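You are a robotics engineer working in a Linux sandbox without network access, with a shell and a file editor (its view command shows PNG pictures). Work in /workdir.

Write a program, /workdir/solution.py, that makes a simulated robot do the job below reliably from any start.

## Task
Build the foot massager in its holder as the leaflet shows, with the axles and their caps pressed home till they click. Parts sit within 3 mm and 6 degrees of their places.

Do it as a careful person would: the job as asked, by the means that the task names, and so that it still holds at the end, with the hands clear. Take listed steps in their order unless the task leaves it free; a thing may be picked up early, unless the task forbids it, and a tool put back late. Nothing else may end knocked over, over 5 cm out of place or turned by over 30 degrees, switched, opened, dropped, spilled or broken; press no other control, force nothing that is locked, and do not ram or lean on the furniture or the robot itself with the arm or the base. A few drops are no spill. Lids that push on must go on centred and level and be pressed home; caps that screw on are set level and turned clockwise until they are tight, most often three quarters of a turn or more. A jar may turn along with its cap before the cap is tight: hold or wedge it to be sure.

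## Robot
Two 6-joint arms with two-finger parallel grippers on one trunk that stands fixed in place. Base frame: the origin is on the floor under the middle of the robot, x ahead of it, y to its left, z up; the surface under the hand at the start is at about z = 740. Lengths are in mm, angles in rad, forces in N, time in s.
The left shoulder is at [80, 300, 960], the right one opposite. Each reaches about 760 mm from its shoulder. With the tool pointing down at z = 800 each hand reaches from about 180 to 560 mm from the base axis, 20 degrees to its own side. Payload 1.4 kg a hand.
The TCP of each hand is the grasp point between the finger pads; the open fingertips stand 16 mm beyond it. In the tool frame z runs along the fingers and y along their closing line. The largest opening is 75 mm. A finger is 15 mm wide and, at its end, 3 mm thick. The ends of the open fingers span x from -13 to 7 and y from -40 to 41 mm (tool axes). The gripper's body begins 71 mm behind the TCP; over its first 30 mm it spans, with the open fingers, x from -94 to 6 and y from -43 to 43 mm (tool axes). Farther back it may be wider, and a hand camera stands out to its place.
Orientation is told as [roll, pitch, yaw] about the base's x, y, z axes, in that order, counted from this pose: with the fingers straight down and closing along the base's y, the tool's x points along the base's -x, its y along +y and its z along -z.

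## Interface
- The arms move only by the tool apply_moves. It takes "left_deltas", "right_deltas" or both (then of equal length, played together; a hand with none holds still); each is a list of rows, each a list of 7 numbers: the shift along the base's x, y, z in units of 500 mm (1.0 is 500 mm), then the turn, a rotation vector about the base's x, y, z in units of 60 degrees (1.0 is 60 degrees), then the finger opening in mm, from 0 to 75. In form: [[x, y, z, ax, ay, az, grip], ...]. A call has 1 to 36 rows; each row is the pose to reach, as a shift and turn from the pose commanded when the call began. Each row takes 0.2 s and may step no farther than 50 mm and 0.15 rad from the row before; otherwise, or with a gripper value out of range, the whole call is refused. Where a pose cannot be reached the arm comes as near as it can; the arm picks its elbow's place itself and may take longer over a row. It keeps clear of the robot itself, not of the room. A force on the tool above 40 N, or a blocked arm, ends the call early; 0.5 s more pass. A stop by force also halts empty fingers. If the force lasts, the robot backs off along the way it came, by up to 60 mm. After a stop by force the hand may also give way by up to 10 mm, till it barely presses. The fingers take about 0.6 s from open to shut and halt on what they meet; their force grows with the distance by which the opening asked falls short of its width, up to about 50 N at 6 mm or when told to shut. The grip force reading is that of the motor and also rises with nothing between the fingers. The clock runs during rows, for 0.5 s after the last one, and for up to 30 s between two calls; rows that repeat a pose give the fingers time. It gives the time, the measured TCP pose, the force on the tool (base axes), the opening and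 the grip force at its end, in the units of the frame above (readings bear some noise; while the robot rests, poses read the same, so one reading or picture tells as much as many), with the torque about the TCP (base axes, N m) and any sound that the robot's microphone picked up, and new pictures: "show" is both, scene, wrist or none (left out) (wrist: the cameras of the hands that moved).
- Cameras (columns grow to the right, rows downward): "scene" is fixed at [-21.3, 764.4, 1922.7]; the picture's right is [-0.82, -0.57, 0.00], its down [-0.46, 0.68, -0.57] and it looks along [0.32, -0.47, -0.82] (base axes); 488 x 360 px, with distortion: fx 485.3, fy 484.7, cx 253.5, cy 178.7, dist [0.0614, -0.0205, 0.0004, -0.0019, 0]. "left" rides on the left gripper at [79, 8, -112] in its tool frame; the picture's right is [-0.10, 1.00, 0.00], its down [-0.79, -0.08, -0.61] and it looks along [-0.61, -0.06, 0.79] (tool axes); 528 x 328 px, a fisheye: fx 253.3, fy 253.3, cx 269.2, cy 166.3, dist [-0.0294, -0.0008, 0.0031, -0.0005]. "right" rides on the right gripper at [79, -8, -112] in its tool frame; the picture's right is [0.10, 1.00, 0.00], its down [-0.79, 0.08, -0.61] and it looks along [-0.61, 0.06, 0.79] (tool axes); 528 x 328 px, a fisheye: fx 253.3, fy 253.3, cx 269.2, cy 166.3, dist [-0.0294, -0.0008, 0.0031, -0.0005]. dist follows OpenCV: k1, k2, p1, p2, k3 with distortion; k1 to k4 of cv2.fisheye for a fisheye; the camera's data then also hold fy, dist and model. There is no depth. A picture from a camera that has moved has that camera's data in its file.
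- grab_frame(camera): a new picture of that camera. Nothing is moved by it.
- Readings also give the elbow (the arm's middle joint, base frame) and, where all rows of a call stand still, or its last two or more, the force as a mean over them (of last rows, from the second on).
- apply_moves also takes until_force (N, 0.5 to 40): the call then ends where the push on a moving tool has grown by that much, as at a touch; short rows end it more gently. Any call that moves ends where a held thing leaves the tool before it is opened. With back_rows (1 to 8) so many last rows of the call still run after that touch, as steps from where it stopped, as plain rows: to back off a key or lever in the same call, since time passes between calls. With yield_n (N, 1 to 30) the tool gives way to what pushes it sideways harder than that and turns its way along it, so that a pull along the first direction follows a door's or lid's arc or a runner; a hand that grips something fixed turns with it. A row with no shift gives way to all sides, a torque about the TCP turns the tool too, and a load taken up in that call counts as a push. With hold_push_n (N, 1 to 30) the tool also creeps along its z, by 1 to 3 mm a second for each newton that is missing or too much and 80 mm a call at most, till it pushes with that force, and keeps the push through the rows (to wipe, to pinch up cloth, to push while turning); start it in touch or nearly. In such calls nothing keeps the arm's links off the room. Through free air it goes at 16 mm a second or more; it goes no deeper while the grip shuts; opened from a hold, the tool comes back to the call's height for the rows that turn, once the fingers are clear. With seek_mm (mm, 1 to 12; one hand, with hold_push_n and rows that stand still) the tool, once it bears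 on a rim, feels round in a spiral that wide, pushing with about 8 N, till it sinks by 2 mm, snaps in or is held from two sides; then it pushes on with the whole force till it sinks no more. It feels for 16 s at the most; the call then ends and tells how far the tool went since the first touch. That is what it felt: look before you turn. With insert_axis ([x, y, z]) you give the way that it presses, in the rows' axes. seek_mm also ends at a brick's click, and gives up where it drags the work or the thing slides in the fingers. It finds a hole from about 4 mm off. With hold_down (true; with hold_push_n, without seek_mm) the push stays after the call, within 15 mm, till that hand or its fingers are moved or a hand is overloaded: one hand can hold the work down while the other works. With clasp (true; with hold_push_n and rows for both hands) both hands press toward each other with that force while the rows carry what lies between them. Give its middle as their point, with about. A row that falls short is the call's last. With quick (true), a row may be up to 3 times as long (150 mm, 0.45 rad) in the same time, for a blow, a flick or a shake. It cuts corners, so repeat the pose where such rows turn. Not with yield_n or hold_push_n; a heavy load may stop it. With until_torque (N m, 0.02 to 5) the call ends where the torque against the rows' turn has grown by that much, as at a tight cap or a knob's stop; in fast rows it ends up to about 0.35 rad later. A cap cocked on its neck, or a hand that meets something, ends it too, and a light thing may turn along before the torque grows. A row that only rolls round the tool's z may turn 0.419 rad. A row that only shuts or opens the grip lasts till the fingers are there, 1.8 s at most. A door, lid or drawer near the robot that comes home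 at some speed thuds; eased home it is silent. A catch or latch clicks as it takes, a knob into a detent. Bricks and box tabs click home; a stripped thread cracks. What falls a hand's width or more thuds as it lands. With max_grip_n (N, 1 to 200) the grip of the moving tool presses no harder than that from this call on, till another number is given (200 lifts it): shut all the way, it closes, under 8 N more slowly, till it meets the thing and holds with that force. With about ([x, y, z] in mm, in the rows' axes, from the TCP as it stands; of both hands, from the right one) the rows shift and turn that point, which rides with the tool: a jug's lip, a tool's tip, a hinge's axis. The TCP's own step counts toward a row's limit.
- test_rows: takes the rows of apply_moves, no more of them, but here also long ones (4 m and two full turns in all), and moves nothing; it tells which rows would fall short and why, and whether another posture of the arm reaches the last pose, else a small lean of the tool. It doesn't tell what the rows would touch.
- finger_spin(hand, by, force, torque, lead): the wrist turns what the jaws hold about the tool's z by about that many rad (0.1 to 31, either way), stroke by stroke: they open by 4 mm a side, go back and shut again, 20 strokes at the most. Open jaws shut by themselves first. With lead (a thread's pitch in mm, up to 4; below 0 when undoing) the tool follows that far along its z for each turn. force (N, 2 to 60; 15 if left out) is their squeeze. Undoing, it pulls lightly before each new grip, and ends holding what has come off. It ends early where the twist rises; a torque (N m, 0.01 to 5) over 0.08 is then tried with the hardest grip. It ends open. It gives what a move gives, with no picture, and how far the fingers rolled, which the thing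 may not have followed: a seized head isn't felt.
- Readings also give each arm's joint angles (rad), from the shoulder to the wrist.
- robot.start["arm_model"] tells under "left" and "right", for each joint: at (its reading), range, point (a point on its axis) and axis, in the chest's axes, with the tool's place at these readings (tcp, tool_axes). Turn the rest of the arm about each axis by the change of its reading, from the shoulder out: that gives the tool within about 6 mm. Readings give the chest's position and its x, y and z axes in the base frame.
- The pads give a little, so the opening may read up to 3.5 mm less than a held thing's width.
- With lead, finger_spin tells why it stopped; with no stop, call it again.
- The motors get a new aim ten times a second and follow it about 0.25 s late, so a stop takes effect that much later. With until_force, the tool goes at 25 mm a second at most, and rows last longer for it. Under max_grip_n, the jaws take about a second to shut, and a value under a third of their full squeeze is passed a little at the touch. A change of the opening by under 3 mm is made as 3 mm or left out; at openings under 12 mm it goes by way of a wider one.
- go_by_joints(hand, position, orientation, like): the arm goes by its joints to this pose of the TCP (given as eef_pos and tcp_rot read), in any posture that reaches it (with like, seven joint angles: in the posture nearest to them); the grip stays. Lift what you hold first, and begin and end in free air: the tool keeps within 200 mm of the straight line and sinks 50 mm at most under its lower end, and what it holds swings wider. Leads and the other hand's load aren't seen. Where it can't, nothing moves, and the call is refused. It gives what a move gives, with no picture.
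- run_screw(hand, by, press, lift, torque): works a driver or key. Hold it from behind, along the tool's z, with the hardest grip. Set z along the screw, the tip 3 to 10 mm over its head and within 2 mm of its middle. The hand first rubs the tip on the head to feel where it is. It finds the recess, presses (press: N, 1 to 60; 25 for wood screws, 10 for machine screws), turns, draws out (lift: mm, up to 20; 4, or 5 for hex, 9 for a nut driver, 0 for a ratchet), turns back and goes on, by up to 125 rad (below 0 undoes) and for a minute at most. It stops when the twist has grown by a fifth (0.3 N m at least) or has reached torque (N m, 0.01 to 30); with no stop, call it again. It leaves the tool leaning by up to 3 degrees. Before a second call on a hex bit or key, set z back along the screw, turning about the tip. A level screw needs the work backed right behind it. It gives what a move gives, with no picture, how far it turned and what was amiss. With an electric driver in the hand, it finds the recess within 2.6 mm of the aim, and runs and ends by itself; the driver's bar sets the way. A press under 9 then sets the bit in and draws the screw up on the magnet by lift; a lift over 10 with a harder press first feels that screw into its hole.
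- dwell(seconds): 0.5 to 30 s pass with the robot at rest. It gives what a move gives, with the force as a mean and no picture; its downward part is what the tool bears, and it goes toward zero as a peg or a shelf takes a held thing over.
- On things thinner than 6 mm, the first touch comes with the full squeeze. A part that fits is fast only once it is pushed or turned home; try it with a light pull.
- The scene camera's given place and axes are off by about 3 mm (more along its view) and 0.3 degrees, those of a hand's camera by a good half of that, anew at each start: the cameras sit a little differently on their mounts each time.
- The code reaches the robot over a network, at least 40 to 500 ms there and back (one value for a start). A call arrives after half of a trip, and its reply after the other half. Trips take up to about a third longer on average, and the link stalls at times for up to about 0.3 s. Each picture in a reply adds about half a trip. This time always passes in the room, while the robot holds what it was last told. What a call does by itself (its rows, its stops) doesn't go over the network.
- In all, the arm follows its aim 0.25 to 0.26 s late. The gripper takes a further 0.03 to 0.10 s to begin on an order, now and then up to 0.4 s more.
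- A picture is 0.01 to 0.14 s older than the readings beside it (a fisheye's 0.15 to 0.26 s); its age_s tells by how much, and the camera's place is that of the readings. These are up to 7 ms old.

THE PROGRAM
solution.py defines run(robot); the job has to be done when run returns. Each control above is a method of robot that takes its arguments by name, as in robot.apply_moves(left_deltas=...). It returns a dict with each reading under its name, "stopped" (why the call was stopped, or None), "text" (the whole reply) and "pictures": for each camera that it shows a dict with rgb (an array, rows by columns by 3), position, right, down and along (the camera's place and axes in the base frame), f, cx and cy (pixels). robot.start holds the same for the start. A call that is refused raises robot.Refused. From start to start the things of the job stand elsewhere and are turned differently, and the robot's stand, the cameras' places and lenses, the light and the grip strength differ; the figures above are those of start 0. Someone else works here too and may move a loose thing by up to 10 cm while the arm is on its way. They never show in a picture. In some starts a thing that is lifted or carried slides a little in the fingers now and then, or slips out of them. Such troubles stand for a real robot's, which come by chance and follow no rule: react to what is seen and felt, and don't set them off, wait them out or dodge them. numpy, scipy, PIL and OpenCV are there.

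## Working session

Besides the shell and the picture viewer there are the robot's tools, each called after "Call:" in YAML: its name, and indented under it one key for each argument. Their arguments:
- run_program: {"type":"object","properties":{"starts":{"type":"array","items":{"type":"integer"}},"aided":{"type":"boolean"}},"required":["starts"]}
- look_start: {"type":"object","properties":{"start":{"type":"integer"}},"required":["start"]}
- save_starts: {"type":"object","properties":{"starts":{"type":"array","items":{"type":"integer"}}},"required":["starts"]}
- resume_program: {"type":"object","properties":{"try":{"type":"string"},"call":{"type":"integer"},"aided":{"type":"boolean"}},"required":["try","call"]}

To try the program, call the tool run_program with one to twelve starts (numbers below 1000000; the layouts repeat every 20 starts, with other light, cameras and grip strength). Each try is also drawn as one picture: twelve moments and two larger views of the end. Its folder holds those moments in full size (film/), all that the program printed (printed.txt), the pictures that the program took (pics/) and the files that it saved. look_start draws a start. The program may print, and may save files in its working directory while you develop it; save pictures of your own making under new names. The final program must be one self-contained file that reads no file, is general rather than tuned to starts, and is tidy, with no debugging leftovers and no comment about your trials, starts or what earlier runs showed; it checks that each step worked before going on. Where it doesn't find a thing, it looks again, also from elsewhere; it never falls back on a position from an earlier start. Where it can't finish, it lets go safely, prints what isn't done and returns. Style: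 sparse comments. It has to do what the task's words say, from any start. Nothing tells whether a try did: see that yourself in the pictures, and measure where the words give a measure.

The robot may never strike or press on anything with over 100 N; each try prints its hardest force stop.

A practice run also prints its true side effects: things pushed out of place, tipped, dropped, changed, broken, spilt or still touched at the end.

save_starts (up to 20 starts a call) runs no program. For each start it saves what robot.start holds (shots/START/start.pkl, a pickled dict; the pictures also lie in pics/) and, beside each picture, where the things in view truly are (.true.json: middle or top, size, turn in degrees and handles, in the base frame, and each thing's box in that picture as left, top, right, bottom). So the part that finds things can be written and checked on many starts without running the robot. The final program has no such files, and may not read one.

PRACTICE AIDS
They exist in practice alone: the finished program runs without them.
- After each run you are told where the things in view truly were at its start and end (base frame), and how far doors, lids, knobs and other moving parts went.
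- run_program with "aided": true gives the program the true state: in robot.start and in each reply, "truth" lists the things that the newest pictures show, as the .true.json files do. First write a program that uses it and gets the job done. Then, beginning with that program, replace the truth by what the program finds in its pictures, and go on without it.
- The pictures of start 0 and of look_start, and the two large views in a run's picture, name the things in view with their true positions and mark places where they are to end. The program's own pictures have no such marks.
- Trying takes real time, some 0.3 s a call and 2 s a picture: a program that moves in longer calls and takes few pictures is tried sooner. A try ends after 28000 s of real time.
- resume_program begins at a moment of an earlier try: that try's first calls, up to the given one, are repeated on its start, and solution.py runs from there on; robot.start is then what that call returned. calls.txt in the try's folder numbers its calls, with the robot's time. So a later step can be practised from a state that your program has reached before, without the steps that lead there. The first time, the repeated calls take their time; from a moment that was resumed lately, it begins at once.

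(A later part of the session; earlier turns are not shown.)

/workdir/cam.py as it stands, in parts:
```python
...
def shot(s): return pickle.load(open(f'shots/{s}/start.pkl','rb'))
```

```bash
cd /workdir && ls -la . src runs && wc -l src/*
```

```text
.:
total 104
drwxr-xr-x  8 agent agent 4096 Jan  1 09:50 .
drwxr-xr-x 22 root  root  4096 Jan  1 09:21 ..
-rw-r--r--  1 agent agent 1035 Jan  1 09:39 an1.py
-rw-r--r--  1 agent agent 1143 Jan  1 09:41 an2.py
-rw-r--r--  1 agent agent 2086 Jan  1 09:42 an3.py
-rw-r--r--  1 agent agent 1207 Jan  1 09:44 an4.py
-rw-r--r--  1 agent agent  996 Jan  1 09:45 an5.py
-rw-r--r--  1 agent agent 3620 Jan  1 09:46 an6.py
-rw-r--r--  1 agent agent 2589 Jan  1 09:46 an6b.py
-rw-r--r--  1 agent agent 1813 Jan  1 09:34 cam.py
-rw-r--r--  1 agent agent 4864 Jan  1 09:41 fit0.py
-rw-r--r--  1 agent agent 1494 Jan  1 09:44 hand0.py
-rw-r--r--  1 agent agent 1875 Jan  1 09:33 kin.py
-rw-r--r--  1 agent agent  751 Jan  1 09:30 mont.py
drwxr-xr-x  2 agent agent 4096 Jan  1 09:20 pics
-rw-r--r--  1 agent agent 1039 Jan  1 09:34 probe_base.py
drwxr-xr-x  7 agent agent 4096 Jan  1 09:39 runs
drwxr-xr-x 22 agent agent 4096 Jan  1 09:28 shots
-rw-r--r--  1 agent agent 4348 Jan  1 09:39 solution.py
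drwxr-xr-x  2 agent agent 4096 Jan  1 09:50 src
drwxr-xr-x  3 agent agent 4096 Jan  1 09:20 start0
-rw-r--r--  1 agent agent  257 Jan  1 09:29 tr.py
drwxr-xr-x  2 agent agent 4096 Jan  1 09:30 v

runs:
total 28
drwxr-xr-x 7 agent agent 4096 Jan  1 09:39 .
drwxr-xr-x 8 agent agent 4096 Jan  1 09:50 ..
drwxr-xr-x 3 agent agent 4096 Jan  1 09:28 002_start1
drwxr-xr-x 4 agent agent 4096 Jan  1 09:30 003_start2
drwxr-xr-x 4 agent agent 4096 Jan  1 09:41 004_start2
drwxr-xr-x 4 agent agent 4096 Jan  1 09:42 004_start22
drwxr-xr-x 4 agent agent 4096 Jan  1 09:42 005_start2

src:
total 36
drwxr-xr-x 2 agent agent 4096 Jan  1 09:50 .
drwxr-xr-x 8 agent agent 4096 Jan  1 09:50 ..
-rw-r--r-- 1 agent agent 2899 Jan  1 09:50 10_geometry.py
-rw-r--r-- 1 agent agent 4144 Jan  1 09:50 20_shapes.py
-rw-r--r-- 1 agent agent 6476 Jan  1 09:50 30_camera.py
-rw-r--r-- 1 agent agent 4397 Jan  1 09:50 40_kinematics.py
  103 src/10_geometry.py
   79 src/20_shapes.py
  125 src/30_camera.py
   86 src/40_kinematics.py
  393 total
```

```bash
cd /workdir && cat src/10_geometry.py src/20_shapes.py
```

```text
"""Builds the foot massager: axles, rollers, rail, rollers, end board and caps, as the leaflet shows."""
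import itertools

import cv2
import numpy as np
from scipy.spatial.transform import Rotation

TABLE = 740.0
UP = np.array([0.0, 0.0, 1.0])
DOWN = np.diag([-1.0, 1.0, -1.0])


class Trouble(Exception):
    """A step did not work."""


def norm(v):
    return np.linalg.norm(v, axis=-1)


def unit(v):
    return v / (norm(v)[..., None] + 1e-12)


def turn(axis, angle):
    c, s = np.cos(angle), np.sin(angle)
    rot = np.zeros(np.shape(angle) + (3, 3))
    i, j = (axis + 1) % 3, (axis + 2) % 3
    rot[..., axis, axis] = 1
    rot[..., i, i] = rot[..., j, j] = c
    rot[..., j, i], rot[..., i, j] = s, -s
    return rot


def spin(vector):
    return Rotation.from_rotvec(vector).as_matrix()


def pose(place, rot=np.eye(3)):
    place = np.asarray(place, float)
    out = np.zeros(np.broadcast_shapes(place.shape[:-1], rot.shape[:-2]) + (4, 4))
    out[..., :3, :3], out[..., :3, 3], out[..., 3, 3] = rot, place, 1
    return out


def inverse(frame):
    return np.linalg.inv(frame)


def carry(frame, points):
    return np.asarray(points, float) @ np.swapaxes(frame[..., :3, :3], -1, -2) + (
        frame[..., None, :3, 3] if frame.ndim > 2 else frame[:3, 3])


def bump(frame, step):
    """The frame shifted by step[:3] and turned about its own origin by step[3:]."""
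    step = np.asarray(step, float)
    return pose(frame[..., :3, 3] + step[..., :3], spin(step[..., 3:]) @ frame[..., :3, :3])


def shifted(frame, shift):
    return pose(frame[..., :3, 3] + shift, frame[..., :3, :3])


def gap(frame, other):
    """The step that bumps other onto frame."""
    rot = frame[..., :3, :3] @ np.swapaxes(other[..., :3, :3], -1, -2)
    return np.concatenate([frame[..., :3, 3] - other[..., :3, 3], Rotation.from_matrix(rot).as_rotvec()], -1)


def standing(x, y, yaw=0.0, z=TABLE):
    return pose(np.stack(np.broadcast_arrays(x, y, z), -1), turn(2, yaw))


def heading(frame):
    return np.arctan2(frame[..., 1, 0], frame[..., 0, 0])


def lean(frame):
    return np.degrees(np.arccos(np.clip(frame[..., 2, 2], -1, 1)))


def tool(yaw, tilt):
    """Fingers leaning from straight down toward the heading yaw by tilt, their closing line level."""
    return turn(2, yaw) @ turn(1, -np.radians(tilt)) @ DOWN


def grid(*axes):
    return np.array(list(itertools.product(*axes)), float)


def lathe(profile, n=32):
    a = np.arange(n) * 2 * np.pi / n
    return np.vstack([np.c_[r * np.cos(a), r * np.sin(a), np.full(n, z)] for r, z in profile])


def slab(length, width, bottom, top, corner):
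    a = np.concatenate([np.linspace(0.001, 1.57, 5) + k * np.pi / 2 for k in range(4)])
    way = np.c_[np.cos(a), np.sin(a)]
    rim = np.sign(way) * [length / 2 - corner, width / 2 - corner] + corner * way
    return np.vstack([np.c_[rim, np.full(len(rim), z)] for z in (bottom, top)])


# Each kind has its origin in the middle of its underside. A block is (half length, half width, corner, bottom, top).
PITCH, STAND_PITCH = 46.0, 48.0
BASE_TOP, AXLE_LENGTH, AXLE_DEPTH = 23.7, 224.0, 14.0
LEAFLET_SLOPE = turn(1, -np.radians(61.6))


class Kind:
    def __init__(self, name, family, hulls, block, holes=(), colour="wood"):
        self.name, self.family, self.hulls, self.block, self.colour = name, family, hulls, block, colour
        self.holes = [lathe([(radius, z)]) + [x, 0, 0] for x, z, radius in holes]
        self.height = block[4]


def three_holes(z, radius):
    return [(k * PITCH, z, radius) for k in (-1, 0, 1)]


RIBBED = Kind("ribbed roller", "roller", [lathe([(15.5, 0.6), (18.9, 3.8), (18.9, 38.0), (15.5, 41.6)])],
              (19, 19, 19, 0, 42), [(0, 40.5, 5.5)])
KNOBBED = Kind("knobbed roller", "roller", [lathe([(15.3, 0.4), (18.0, 5.0), (18.0, 37.0), (15.3, 41.6)])],
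               (19, 19, 19, 0, 42), [(0, 40.7, 5.5)])
END = Kind("end board", "board", [slab(150.3, 50.2, 0, 17.8, 8)], (75, 25, 8, 0, 18), three_holes(17.7, 5.3))
RAIL = Kind("middle rail", "board", [slab(150.3, 50.2, 0, 13.8, 8)], (75, 25, 8, 0, 14), three_holes(13.8, 5.2))
CAP = Kind("cap", "cap", [lathe([(10.3, 0), (10.9, 1), (10.9, 9.5), (9.5, 12.7), (5.5, 14)])],
           (11, 11, 11, 0, 14), colour="red")
AXLE = Kind("axle", "axle", [lathe([(3.3, 0), (5, 2), (5, AXLE_LENGTH - 2), (3.3, AXLE_LENGTH)])],
            (5, 5, 5, 0, AXLE_LENGTH))
HOLDER = Kind("holder", "holder", [slab(209.1, 94.8, 0, 5.6, 0.5), slab(150, 50, 6, BASE_TOP, 8)],
              (105, 48, 1, 0, 24), three_holes(BASE_TOP, 5.1))
STAND = Kind("axle stand", "stand", [slab(149.5, 79.8, 0, 39.7, 2)], (75, 40, 1, 0, 40))
LEAFLET = Kind("leaflet", "leaflet", [grid((0, 297.5), (-211, 211), (0,)) @ LEAFLET_SLOPE.T + UP],
               (149, 211, 1, -6, 2), colour="white")
STOCK = {"holder": 1, "stand": 1, "board": 2, "roller": 12, "cap": 3}
SHADES = {"roller": (KNOBBED, RIBBED), "board": (RAIL, END)}


def hand_hulls(opening):
    """Fingers and gripper body in the tool frame."""
    hulls = [grid((-94, 8), (-46, 46), (-101, -66))]
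    for side in (-1, 1):
        tip, waist, root = (grid((x, 7), (side * opening / 2, side * (opening / 2 + thick)), depths)
                            for x, thick, depths in ((-9, 3, (16,)), (-25, 8, (-12,)), (-92, 30, (-56, -68))))
        hulls += [np.vstack([tip, waist]), np.vstack([waist, root])]
    return hulls


def hand_balls(opening, sign):
    """Spheres (x, y, z, radius) that cover the hand in the tool frame."""
    balls = []
    for z, far, radius in ((13.5, -9, 2.5), (9, -11, 2.5), (4, -14, 3), (-2, -18, 3.5), (-9, -23, 4.5), (-18, -33, 6),
                           (-29, -48, 8), (-42, -66, 11), (-56, -90, 14)):
        for x in np.linspace(far + radius, 7 - radius, int((7 - far) / radius / 1.5)):
            balls += [(x, side * (opening / 2 + radius), z, radius) for side in (-1, 1)]
    balls += [(x, y, -80, 15) for x in np.linspace(-81, -7, 6) for y in np.linspace(-32, 32, 5)]
    balls += [(-72, y, -105, 22) for y in (-20, 0, 20)] + [(-44, 0, z, 33) for z in (-105, -130, -155, -180)]
    balls += [(x, -8 * sign, -123, 8) for x in range(-5, 80, 12)] + [(87, -8 * sign, -122, 18)]
    return np.array(balls)


def kind_balls(kind):
    half, width, _, bottom, top = kind.block
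    if kind.family == "board":
        points, radius = grid(np.linspace(-66, 66, 12), np.linspace(-16, 16, 4), (top / 2,)), 9
    else:
        radius = min(width, top / 2)
        points = grid((0,), (0,), np.linspace(radius, top - radius, int(top / radius / 1.5)))
        if kind is CAP:
            points = lathe([(4, 7)], 6)
    return np.c_[points, np.full(len(points), radius)]


def block_distance(points, block):
    half, width, corner, bottom, top = block
    flat = np.abs(points[..., :2]) - [half - corner, width - corner]
    side = norm(np.maximum(flat, 0)) + np.minimum(flat.max(-1), 0) - corner
    over = np.abs(points[..., 2] - (top + bottom) / 2) - (top - bottom) / 2
    return np.hypot(np.maximum(side, 0), np.maximum(over, 0)) + np.minimum(np.maximum(side, over), 0)
```

```bash
cd /workdir && cat src/30_camera.py src/40_kinematics.py
```

```text
def outline(hull, eye, spacing):
    """Points along the contour of a convex body seen from eye, and the outward directions there."""
    rays = hull - eye
    along = unit(rays.mean(0))
    u = unit(np.cross(along, [0.3, 0.5, 0.81]))
    flat = rays @ np.c_[u, np.cross(along, u)] / np.maximum(rays @ along, 1)[:, None]
    order = cv2.convexHull((flat * 1000).astype(np.float32), returnPoints=False)[:, 0]
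    order = np.r_[order, order[0]]
    way = np.r_[0, np.cumsum(norm(np.diff(unit(rays[order]), axis=0)))]
    marks = np.linspace(0, way[-1], max(10, int(way[-1] / spacing)), endpoint=False)

    def at(s):
        return np.stack([np.interp(s % way[-1], way, hull[order, k]) for k in range(3)], 1)

    points = at(marks)
    outward = unit(np.cross(at(marks + 0.003) - at(marks - 0.003), points - eye))
    return points, outward * np.sign(np.sum(outward * (points - hull.mean(0))))


class View:
    """One picture: its lens, its place on its mount and its pixels sorted by colour."""

    def __init__(self, picture, mount, offset):
        self.mount, self.offset, self.frame = mount, offset, None
        self.focal = np.array([picture["f"], picture.get("fy", picture["f"])])
        self.centre = np.array([picture["cx"], picture["cy"]])
        self.dist = np.r_[picture.get("dist", []), np.zeros(5)]
        self.fisheye = picture.get("model") == "fisheye"
        rgb = np.asarray(picture["rgb"], np.float32)
        self.shape = rgb.shape[:2]
        cloth = rgb[rgb[..., 2] > rgb[..., 0] + 4]
        cloth = np.median(cloth, 0) if len(cloth) > 2000 else np.array([76.0, 88.0, 101.0])
        balance = np.array([66.0, 86.0, 106.0]) / cloth
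        self.rgb = rgb * np.clip(balance / balance[1], [0.78, 1, 1], [1, 1, 1.2]).astype(np.float32)
        self.light = self.rgb.mean(2)
        self.warmth = self.rgb[..., 0] - self.rgb[..., 2]
        red, green, blue = cv2.split(cv2.GaussianBlur(self.rgb, (0, 0), 0.7))
        warm = (red - blue) / (red + blue + 12)
        rows, cols = np.indices(self.shape)
        self.valid = np.hypot(cols - self.centre[0], rows - self.centre[1]) < (262 if self.fisheye else 1e4)
        self.blue = (warm < -0.09) & self.valid
        self.wood = (warm > 0.11) & self.valid
        self.red = self.wood & (red - green > 0.32 * (red + green + 12))
        self.white = (warm > -0.09) & (warm < 0.15) & (green > 0.9 * cloth[1]) & self.valid

    @property
    def eye(self):
        return self.frame[:3, 3]

    def project(self, points):
        v = (points - self.eye) @ self.frame[:3, :3]
        k = self.dist
        if self.fisheye:
            r = np.hypot(v[..., 0], v[..., 1]) + 1e-9
            t = np.minimum(np.arctan2(r, v[..., 2]), 1.6)
            s = t * t
            flat = v[..., :2] * (t * (1 + s * (k[0] + s * (k[1] + s * (k[2] + s * k[3])))) / r)[..., None]
        else:
            x, y = np.moveaxis(np.clip(v[..., :2] / np.maximum(v[..., 2:], 1), -1.2, 1.2), -1, 0)
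            s = x * x + y * y
            g = 1 + s * (k[0] + s * (k[1] + s * k[4]))
            flat = np.stack([x * g + 2 * k[2] * x * y + k[3] * (s + 2 * x * x),
                             y * g + 2 * k[3] * x * y + k[2] * (s + 2 * y * y)], -1)
        return flat * self.focal + self.centre

    def on_plane(self, pixels, z):
        aim = np.array(pixels, float)
        for _ in range(5):
            flat = (aim - self.centre) / self.focal
            t = norm(flat)[..., None] + 1e-9
            rays = np.concatenate([flat * np.sin(t) / t, np.cos(t)] if self.fisheye else [flat, t / t], -1)
            rays = rays @ self.frame[:3, :3].T
            aim += pixels - self.project(self.eye + 100 * rays)
        return self.eye + rays * (z - self.eye[2]) / np.minimum(rays[..., 2:], -1e-3)

    def pick(self, image, pixels, outside=0):
        col, row = np.moveaxis(np.rint(pixels).astype(int), -1, 0)
        within = (col >= 0) & (row >= 0) & (col < self.shape[1]) & (row < self.shape[0])
        return np.where(within, image[row * within, col * within], outside)

    @staticmethod
    def smooth(image, pixels):
        pixels = pixels.astype(np.float32)
        return cv2.remap(image, pixels[..., 0], pixels[..., 1], cv2.INTER_LINEAR, borderMode=cv2.BORDER_REPLICATE)

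    def covers(self, hull):
        middle = hull.mean(0)
        size = norm(hull - middle).max() / norm(middle - self.eye) * self.focal[0] * 1.3
        if unit(middle - self.eye) @ self.frame[:3, 2] < 0.05:
            return False
        return bool(np.all(np.abs(self.project(middle) - self.centre) < self.centre + size + 20))

    def paint(self, image, hull, value, grow=0):
        rim = np.rint(self.project(outline(hull, self.eye, 0.012)[0]) * 8).astype(np.int32)
        cv2.fillPoly(image, [rim], value, shift=3)
        if grow:
            cv2.polylines(image, [rim], True, value, 2 * grow + 1, shift=3)

    def edges(self, pixels, normals, reach, look):
        """Along each normal, the offset of the best edge of that look, and whether there is one."""
        steps = np.arange(-int(reach) - 3, int(reach) + 3.1, 0.5)
        line = pixels[:, None] + steps[None, :, None] * normals[:, None]
        across = np.c_[-normals[:, 1], normals[:, 0]][:, None]
        light, warmth = (sum(self.smooth(image, line + k * across) for k in (-0.8, 0, 0.8)) / 3
                         for image in (self.light, self.warmth))
        rise = light[:, 7:-3] - light[:, 3:-7]
        fall = warmth[:, 3:-7] - warmth[:, 7:-3]
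        inner, outer, steps = line[:, :-10], line[:, 10:], steps[5:-5]
        if look == "hole":
            strength = rise
            fits = (rise > 0.2 * light[:, 10:]) & (self.pick(self.wood, outer) > 0)
        elif look == "white":
            strength = -rise
            fits = (self.pick(self.white, inner) > 0) & (self.pick(self.blue, outer) > 0)
        else:
            strength = np.hypot(np.maximum(fall, 0), 0.45 * rise)
            own = self.red if look == "red" else self.wood
            fits = (self.pick(own, inner) > 0) & (self.pick(own | ~self.valid, outer, 1) == 0)
        a, b, c = strength[:, :-2], strength[:, 1:-1], strength[:, 2:]
        worth = (fits[:, 1:-1] & (b >= a) & (b >= c) & (b > 6)) * b * np.exp(-0.5 * (steps[1:-1] / reach) ** 2)
        best = np.arange(len(worth)), worth.argmax(1)
        fine = 0.25 * (a[best] - c[best]) / np.minimum(a[best] - 2 * b[best] + c[best], -1e-6)
        return steps[1:-1][best[1]] + np.clip(fine, -0.3, 0.3), worth[best] > 0


JOINT_LOW = np.array([-2.583, -1.536, 0.40, -1.536, 0.035, -2.059])
JOINT_HIGH = np.array([3.019, 2.059, 3.054, 1.536, 3.107, 2.059])
JOINT_STIFFNESS = np.array([80.0, 80.0, 80.0, 10.0, 10.0, 10.0])
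UPPER_ARM, FOREARM, WRIST, HAND = 264.0, np.array([245.0, 0, 60]), 74.0, np.array([44.0, 0, 166.3])

# What the motors do not tell: joint zeros, tool place and turn, base place and tilt, sag, and play.
FAULT_MEAN = np.r_[np.zeros(17), 0, 0, 0.010, 0.015, -0.003, -0.001, -0.001, -0.0035, -0.0035, -0.0035]
FAULT_SPREAD = np.r_[np.full(6, 0.035), np.full(3, 3.0), np.full(3, 0.015), np.full(3, 6.0), 0.015, 0.02,
                     0.002, 0.004, 0.015, 0.015, np.full(6, 0.002)]


class Linkage:
    """The kinematics of one arm, for any number of postures at once."""

    def __init__(self, sign):
        self.sign = sign
        self.base = np.array([60.0, -300.0 * sign, 960.0])
        self.faults = FAULT_MEAN.copy()

    def chain(self, q):
        """The tool pose that the motors read, a point on each joint's axis, and the axes."""
        q, s = np.moveaxis(q, -1, 0), self.sign
        waist = turn(2, s * q[0])
        upper = waist @ turn(1, q[1])
        fore = upper @ turn(1, q[2] - np.pi / 2)
        wrist = fore @ turn(1, q[3] - np.pi / 2)
        hand = wrist @ turn(0, -s * (q[4] - np.pi / 2))
        rot = hand @ turn(2, -s * q[5]) @ DOWN
        links = [0 * waist[..., 0], 20 * waist[..., 0], UPPER_ARM * upper[..., 2], fore @ FOREARM,
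                 -WRIST * wrist[..., 2], 0 * waist[..., 0]]
        points = self.base + np.cumsum(np.stack(links, -2), -2)
        axes = [s * waist[..., 2]] + [waist[..., 1]] * 3 + [-s * wrist[..., 0], -s * hand[..., 2]]
        return pose(points[..., 5, :] + rot @ HAND, rot), points, np.stack(axes, -2)

    def forward(self, q):
        return self.chain(q)[0]

    def jacobian(self, q):
        frame, points, axes = self.chain(q)
        return np.vstack([np.cross(axes, frame[:3, 3] - points).T, axes.T])

    def backward(self, frame):
        rot = frame[..., :3, :3]
        w = frame[..., :3, 3] - rot @ HAND - self.base
        waist = np.arctan2(w[..., 1], w[..., 0])
        m = turn(2, -waist) @ rot @ DOWN
        pitch = np.arctan2(m[..., 0, 2], m[..., 2, 2])
        out, high = norm(w[..., :2]) - 20 + WRIST * np.sin(pitch), w[..., 2] + WRIST * np.cos(pitch)
        fore = norm(FOREARM)
        bend = np.arccos(np.clip((out ** 2 + high ** 2 - UPPER_ARM ** 2 - fore ** 2) / (2 * UPPER_ARM * fore), -1, 1))
        shoulder = np.arctan2(out, high) - np.arctan2(fore * np.sin(bend), UPPER_ARM + fore * np.cos(bend))
        elbow = bend + np.arctan2(FOREARM[2], FOREARM[0])
        return np.stack([self.sign * waist, shoulder, elbow, pitch + np.pi - shoulder - elbow,
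                         np.pi / 2 + self.sign * np.arcsin(np.clip(m[..., 1, 2], -1, 1)),
                         -self.sign * np.arctan2(m[..., 1, 0], m[..., 1, 1])], -1)

    def weight(self, q):
        """The torque of the arm's own weight about each joint."""
        frame, points, axes = self.chain(q)
        masses = ((1.3, points[..., 1:3, :].mean(-2), 2), (1.0, points[..., 2:4, :].mean(-2), 3),
                  (0.45, points[..., 3, :], 3), (0.4, points[..., 4, :], 4),
                  (0.75, points[..., 4, :] + 70 * frame[..., :3, 2], 6))
        return sum((np.cross(at[..., None, :] - points, -9.81e-3 * mass * UP) * axes).sum(-1) * (np.arange(6) < joints)
                   for mass, at, joints in masses)

    def truly(self, q, play=0.0, faults=None):
        """Where the tool truly is at these readings; play tells the way that each joint last went."""
        f = self.faults if faults is None else faults
        sag = np.zeros(f.shape[:-1] + (6,))
        sag[..., 1:5] = f[..., 17:21]
        frame = self.forward(q + f[..., :6] + sag * self.weight(q) + f[..., 21:] * play)
        footing = pose(self.base + f[..., 12:15], turn(0, f[..., 15]) @ turn(1, f[..., 16])) @ pose(-self.base)
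        return footing @ frame @ pose(f[..., 6:9], spin(f[..., 9:12]))

    def posture(self, frame, play=0.0):
        """The readings at which the tool truly has this pose."""
        q = aim = self.backward(frame)
        for _ in range(4):
            q = q + aim - self.backward(self.truly(q, play))
        return q

    @staticmethod
    def leeway(q):
        return np.minimum(q - JOINT_LOW, JOINT_HIGH - q).min(-1)
```

```bash
cd /workdir && cat probe_base.py solution.py cam.py tr.py an3.py
```

```text
import pickle
class Arm:
    def __init__(s,robot,side,log):
        s.r=robot; s.side=side; s.log=log
        s.p=np.array(robot.start[side+'_eef_pos']); s.R=Rot.from_euler('xyz',robot.start[side+'_tcp_rot']).as_matrix()@DOWN; s.g=75
    def ok(s,p,R):
        w=lg(R@s.R.T)
        return all(margin(s.side,s.p+(p-s.p)*k,rv(w*k)@s.R)>.05 for k in np.linspace(.1,1,10))
    def go(s,p,R=None,g=None,step=30,hold=2,**kw):
        p=np.array(p,float)
        if R is None: R=s.R
        if g is not None: s.g=g
        d=p-s.p; w=lg(R@s.R.T)
        n=int(min(34,max(1,np.ceil(np.linalg.norm(d)/step),np.ceil(np.linalg.norm(w)/.12))))
        rows=[list(d*k/n/500)+list(w*k/n/np.radians(60))+[s.g] for k in range(1,n+1)]
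        rows+= [rows[-1]]*hold
        o=s.r.apply_moves(**{s.side+'_deltas':rows},**kw)
        s.p=p; s.R=R
        s.log.append(dict(side=s.side,p=p,R=R,g=s.g,o=o))
        if o['stopped'] or 'out of reach' in o['text']: print('!!',p,o['stopped'],[l for l in o['text'].split('\n') if 'reach' in l])
        return o
import numpy as np
from scipy.spatial.transform import Rotation as Rot
DOWN=np.diag([-1.,1,-1])
SIGN={'left':-1.,'right':1.}
LO=np.array([-2.583,-1.536,.035,-1.536,.035,-2.059]); HI=np.array([3.019,2.059,3.054,1.536,3.107,2.059])
def rx(a): c,s=np.cos(a),np.sin(a); return np.array([[1,0,0],[0,c,-s],[0,s,c]])
def ry(a): c,s=np.cos(a),np.sin(a); return np.array([[c,0,s],[0,1,0],[-s,0,c]])
def rz(a): c,s=np.cos(a),np.sin(a); return np.array([[c,-s,0],[s,c,0],[0,0,1]])
def rv(w): return Rot.from_rotvec(w).as_matrix()
def lg(R): return Rot.from_matrix(R).as_rotvec()
def chain(side,q):
    s=SIGN[side]
    p0=np.array([60,-300*s,960.]); R1=rz(s*q[0]); p1=p0+R1@[20,0,0]
    R2=R1@ry(q[1]); p2=p1+R2@[0,0,264]
    R3=R2@ry(q[2]-np.pi/2); p3=p2+R3@[245,0,60]
    R4=R3@ry(q[3]-np.pi/2); p4=p3+R4@[0,0,-74]
    R5=R4@rx(-s*(q[4]-np.pi/2)); R=R5@rz(-s*q[5])@DOWN
    p=p4+R@[44,0,166.3]
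    return p,R,np.array([p0,p1,p2,p3,p4,p4]),np.array([[0,0,s],R1[:,1],R1[:,1],R1[:,1],-s*R4[:,0],-s*R5[:,2]])
def fk(side,q): return chain(side,q)[:2]
def jac(side,q):
    p,R,P,A=chain(side,q); return np.vstack([np.cross(A,p-P).T,A.T])
def ik(side,p,R):
    s=SIGN[side]
    w=p-R@[44,0,166.3]-[60,-300*s,960]
    a=np.arctan2(w[1],w[0]); M=rz(-a)@R@DOWN
    b=np.arctan2(M[0,2],M[2,2]); c=-np.arcsin(np.clip(M[1,2],-1,1)); d=np.arctan2(M[1,0],M[1,1])
    u=np.hypot(w[0],w[1])-20+74*np.sin(b); v=w[2]+74*np.cos(b)
    L=np.hypot(245,60); r=np.hypot(u,v); k=(r*r-264**2-L*L)/(2*264*L)
    if abs(k)>=1: return None
    e=np.arccos(k); q2=np.arctan2(u,v)-np.arctan2(L*np.sin(e),264+L*k); q3=e+np.arctan2(60,245)
    return np.array([s*a,q2,q3,b+np.pi-q2-q3,np.pi/2-s*c,-s*d])
def margin(side,p,R):
    q=ik(side,np.array(p,float),R)
    if q is None: return -1
    return min((q-LO).min(),(HI-q).min(),q[2]-.24-.2)
def tool(yaw,tilt): return rz(np.radians(yaw))@ry(-np.radians(tilt))@DOWN
import pickle
class Arm:
    def __init__(s,robot,side,log):
        s.r=robot; s.side=side; s.log=log
        s.p=np.array(robot.start[side+'_eef_pos']); s.R=Rot.from_euler('xyz',robot.start[side+'_tcp_rot']).as_matrix()@DOWN; s.g=75
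    def ok(s,p,R):
        w=lg(R@s.R.T)
        return all(margin(s.side,s.p+(p-s.p)*k,rv(w*k)@s.R)>.05 for k in np.linspace(.1,1,10))
    def go(s,p,R=None,g=None,step=30,hold=2,**kw):
        p=np.array(p,float)
        if R is None: R=s.R
        if g is not None: s.g=g
        d=p-s.p; w=lg(R@s.R.T)
        n=int(min(34,max(1,np.ceil(np.linalg.norm(d)/step),np.ceil(np.linalg.norm(w)/.12))))
        rows=[list(d*k/n/500)+list(w*k/n/np.radians(60))+[s.g] for k in range(1,n+1)]
        rows+= [rows[-1]]*hold
        o=s.r.apply_moves(**{s.side+'_deltas':rows},**kw)
        s.p=p; s.R=R
        s.log.append(dict(side=s.side,p=p,R=R,g=s.g,o=o))
        if o['stopped'] or 'out of reach' in o['text']: print('!!',p,o['stopped'],[l for l in o['text'].split('\n') if 'reach' in l])
        return o
def run(robot):
    log=[]
    L=Arm(robot,'left',log); R=Arm(robot,'right',log)
    R.go([260,-330,950],tool(0,10))
    R.go([260,-330,850],tool(0,10),show='wrist')
    R.go([290,-280,815],tool(0,0),show='wrist')
    R.go([290,-280,815],tool(0,25),show='wrist')
    R.go([340,-290,815],tool(20,0),show='wrist')
    R.go([350,-270,800],tool(0,20),show='wrist')
    R.go([330,-300,860],tool(20,30),show='wrist')
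    R.go([320,-300,920],tool(20,30),show='wrist')
    R.go([320,-300,1000],tool(20,20),show='wrist')
    R.go([250,-100,1000],tool(45,20),show='wrist')
    R.go([280,-50,900],tool(45,20),show='wrist')
    R.go([360,10,820],tool(45,10),show='wrist')
    R.go([400,50,820],tool(10,0),show='wrist')
    R.go([360,30,820],tool(90,20),show='wrist')
    R.go([360,-60,900],tool(0,0))
    L.go([330,80,880],tool(-80,45),show='both')
    R.go([360,-60,900],tool(0,0),g=36)
    L.go([330,80,880],tool(-80,45),show='both')
    L.go([330,110,880],tool(-80,45))
    R.go([330,-60,900],tool(90,0),g=75)
    L.go([330,110,880],tool(-80,45),show='both')
    R.go([330,-60,900],tool(90,0),g=36)
    L.go([330,110,880],tool(-80,45),show='both')
    R.go([300,-250,1000],tool(0,15),g=75)
    L.go([320,200,850],tool(-30,20),show='wrist')
    L.go([330,190,812],tool(-30,25),show='wrist')
    L.go([400,100,830],tool(-30,10),show='wrist')
    L.go([260,380,820],tool(0,0),show='wrist')
    pickle.dump((robot.start,log),open('log.pkl','wb'))
import numpy as np, cv2, pickle
class Cam:
    def __init__(s,pic):
        s.rgb=pic['rgb']; s.p=np.array(pic['position'],float)
        R=np.array([pic['right'],pic['down'],pic['along']],float).T
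        U,_,V=np.linalg.svd(R); s.R=U@V
        s.f=np.array([pic['f'],pic.get('fy',pic['f'])]); s.c=np.array([pic['cx'],pic['cy']]); s.k=np.array(pic.get('dist',[0]*5),float); s.fish=pic.get('model')=='fisheye'
    def pix(s,v):
        if s.fish:
            r=np.hypot(v[...,0],v[...,1])+1e-9; t=np.arctan2(r,v[...,2]); t2=t*t; k=s.k
            d=t*(1+t2*(k[0]+t2*(k[1]+t2*(k[2]+t2*k[3]))))
            return v[...,:2]*(d/r)[...,None]*s.f+s.c
        z=np.maximum(v[...,2],1e-3); x=np.clip(v[...,0]/z,-1.3,1.3); y=np.clip(v[...,1]/z,-1.3,1.3); r=x*x+y*y; k=s.k
        g=1+r*(k[0]+r*(k[1]+r*k[4]))
        return np.stack([x*g+2*k[2]*x*y+k[3]*(r+2*x*x),y*g+k[2]*(r+2*y*y)+2*k[3]*x*y],-1)*s.f+s.c
    def proj(s,P): return s.pix((np.asarray(P,float)-s.p)@s.R)
    def local(s,uv):
        m=(np.asarray(uv,float)-s.c)/s.f
        if s.fish:
            d=np.hypot(m[...,0],m[...,1])+1e-9; t=d.copy(); k=s.k
            for _ in range(6): t2=t*t; t=d/(1+t2*(k[0]+t2*(k[1]+t2*(k[2]+t2*k[3]))))
            return np.concatenate([m*(np.sin(t)/d)[...,None],np.cos(t)[...,None]],-1)
        v=np.concatenate([m,np.ones(m.shape[:-1]+(1,))],-1)
        for _ in range(6): v[...,:2]+=(uv-s.pix(v))/s.f
        return v/np.linalg.norm(v,axis=-1,keepdims=True)
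    def ray(s,uv): return s.local(uv)@s.R.T
    def hit(s,uv,z):
        d=s.ray(uv); return s.p+d*((z-s.p[2])/d[...,2])[...,None]
    def sample(s,P,img=None):
        uv=s.proj(P).astype(np.float32)
        return cv2.remap(s.rgb if img is None else img,uv[...,0],uv[...,1],cv2.INTER_CUBIC)
def shot(s): return pickle.load(open(f'shots/{s}/start.pkl','rb'))
import json,glob
def truth(s):
    T={}
    for c in ('scene','left','right'):
        for t in json.load(open(f'shots/{s}/pics/000_{c}.true.json'))['things']:
            T[(t['name'],tuple(t.get('centre',t.get('top',[0]))))]=t
    return list(T.values())
from kin import *
import pickle
from scipy.optimize import least_squares
np.set_printoptions(precision=1,suppress=True,linewidth=200)
def grav(side,q):
    p,R,P,A=chain(side,q)
    M=[(1.3,(P[1]+P[2])/2,2),(1.0,(P[2]+P[3])/2,3),(.45,P[3],3),(.4,P[4],4),(.75,P[4]+R@[0,0,70],6)]
    return np.array([sum(m*np.cross(c-P[j],[0,0,-9.81])@A[j]/1000 for m,c,k in M if j<k) for j in range(6)])
for runs in (['004_start2','005_start2'],['004_start22']):
  res=sum([pickle.load(open(f'runs/{run}/pnp.pkl','rb')) for run in runs],[])
  for side in ('left','right'):
    D=[r for r in res if r['side']==side and r['n']>40]
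    for r in D:
        r['L']=np.linalg.cholesky(np.linalg.inv(r['C']*.4**2+np.diag([.3**2]*3+[.001**2]*3))).T; r['g']=grav(side,r['q'])
        r['cp']=r['Rm'].T@(r['p0']-r['pm']); r['cR']=r['Rm'].T@r['R0']
        r['s']=np.clip((r['qc']-r['q'])/np.array([.005,.016,.016,.02,.016,.016]),-1,1)
    def pred(x,r):
        q=r['q']+(x[:6]+x[12:18]*r['g']+x[18:24]*r['s'])/1000
        p,R=fk(side,q)
        p=p+x[24:27]+np.cross(x[27:30]/1000,p-[60,-300*SIGN[side],960]); R=rv(x[27:30]/1000)@R
        p=p+R@x[6:9]; R=R@rv(x[9:12]/1000)
        return p+R@r['cp'],R@r['cR']
    for name,idx in (('off',range(6)),('tool',range(6,12)),('off+tool',range(12)),('+grav',range(18)),('+back',list(range(12))+list(range(18,24))),('+base',list(range(12))+list(range(24,30))),('grav+back',range(24)),('all',range(30))):
        idx=list(idx)
        def full(y): x=np.zeros(30); x[idx]=y; return x
        def err(y):
            E=[]
            for r in D:
                p,R=pred(full(y),r); E.append(np.r_[r['p']-p,lg(r['R']@R.T)])
            return np.array(E)
        f=lambda y: np.r_[np.concatenate([r['L']@e for r,e in zip(D,err(y))]),y/50]
        s=least_squares(f,np.zeros(len(idx)),loss='soft_l1'); E=err(s.x)
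        print(runs[0],side,name,'chi %.2f'%np.sqrt(np.mean(s.fun[:6*len(D)]**2)),'med pos %.1f rot %.2f'%(np.median(np.linalg.norm(E[:,:3],axis=1)),np.degrees(np.median(np.linalg.norm(E[:,3:],axis=1)))),s.x if name in('off+tool','grav+back','all') else '')
```

View /workdir/start0/pics/000_scene.png

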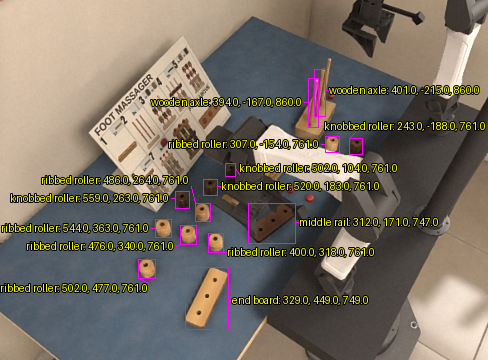

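```bash
cd /workdir && ls runs/005_start2 runs/005_start2/pics | head -80; python3 -c "
from cam import *
s=shot(0)
print(s.keys())
print(s['pictures']['left'].keys())
print({k:v for k,v in s['pictures']['left'].items() if k!='rgb'})
print(s['text'][:3000])
"
```

```text
runs/005_start2:
calls.txt
film
film.png
log.pkl
pics
pnp.pkl
printed.txt
solution.py

runs/005_start2/pics:
000_left.json
000_left.png
000_right.json
000_right.png
000_scene.json
000_scene.png
002_right.json
002_right.png
003_right.json
003_right.png
005_right.json
005_right.png
006_right.json
006_right.png
007_right.json
007_right.png
009_right.json
009_right.png
010_right.json
010_right.png
011_right.json
011_right.png
013_right.json
013_right.png
014_right.json
014_right.png
015_right.json
015_right.png
017_right.json
017_right.png
018_right.json
018_right.png
021_left.json
021_left.png
021_scene.json
021_scene.png
023_left.json
023_left.png
023_scene.json
023_scene.png
027_left.json
027_left.png
027_scene.json
027_scene.png
029_left.json
029_left.png
029_scene.json
029_scene.png
031_left.json
031_left.png
033_left.json
033_left.png
034_left.json
034_left.png
035_left.json
035_left.png
dict_keys(['stopped', 'text', 'clock', 'left_eef_pos', 'left_tcp_rot', 'left_force', 'left_moment', 'left_gripper_width', 'left_grasp_force', 'left_joint angles', 'left_elbow', 'right_eef_pos', 'right_tcp_rot', 'right_force', 'right_moment', 'right_gripper_width', 'right_grasp_force', 'right_joint angles', 'right_elbow', 'chest position', 'chest axes', 'pictures', 'arm_model'])
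dict_keys(['position', 'right', 'down', 'along', 'f', 'cx', 'cy', 'fy', 'dist', 'model', 'age_s', 'rgb'])
{'position': array([ 179.8,  309.7, 1108.7]), 'right': array([0.1043, 0.9944, 0.0147]), 'down': array([ 0.7768, -0.0907,  0.6232]), 'along': array([ 0.621 , -0.0536, -0.782 ]), 'f': 253.3, 'cx': 269.2, 'cy': 166.3, 'fy': 253.3, 'dist': array([-0.0294, -0.0008,  0.0031, -0.0005]), 'model': 'fisheye', 'age_s': 0.184}
clock: 0.0
left_eef_pos: [259.6, 303.1, 997.2]
left_tcp_rot: [0.014, -0.014, -0.007]
left_force: [0.0, 0.0, -0.5]
left_moment: [0.01, 0.01, 0.02]
left_gripper_width: 75.1
left_grasp_force: 0.0
left_joint angles: [-0.002, -0.12, 0.0, 1.868, 1.381, 1.585, -0.009]
left_elbow: [47.9, 299.9, 1222.0]
right_eef_pos: [309.5, -362.5, 995.5]
right_tcp_rot: [0.012, 0.033, -0.017]
right_force: [-0.5, 0.3, 0.1]
right_moment: [0.01, 0.05, 0.02]
right_gripper_width: 75.1
right_grasp_force: 0.0
right_joint angles: [-0.215, 0.14, 0.0, 1.621, 1.415, 1.566, -0.197]
right_elbow: [115.0, -312.0, 1220.9]
chest position: [0.0, 0.0, 960.0]
chest axes: [[1.0, -0.0004, 0.0], [0.0004, 1.0, 0.0], [0.0, 0.0, 1.0]]
```

```bash
cd /workdir && python3 mont.py v/a.png 3 1 runs/005_start2/pics/00{2,5,7}_right.png runs/005_start2/pics/01{0,3,5}_right.png runs/005_start2/pics/0{21,27,33}_left.png && cat mont.py
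```

```text
import sys,cv2,numpy as np,os
def mont(files,out,cols=2,scale=1.5):
    ims=[]
    for f in files:
        im=cv2.imread(f) if isinstance(f,str) else f
        if scale!=1: im=cv2.resize(im,None,fx=scale,fy=scale,interpolation=cv2.INTER_CUBIC if scale>1 else cv2.INTER_AREA)
        if isinstance(f,str): cv2.putText(im,os.path.basename(f)[:-4],(5,15),0,.5,(0,255,0),1)
        ims.append(im)
    h=max(i.shape[0] for i in ims); w=max(i.shape[1] for i in ims)
    rows=(len(ims)+cols-1)//cols
    M=np.zeros((rows*h,cols*w,3),np.uint8)
    for k,i in enumerate(ims): M[k//cols*h:k//cols*h+i.shape[0],k%cols*w:k%cols*w+i.shape[1]]=i
    cv2.imwrite(out,M)
if __name__=='__main__':
    mont(sys.argv[4:],sys.argv[1],int(sys.argv[2]),float(sys.argv[3]))
```

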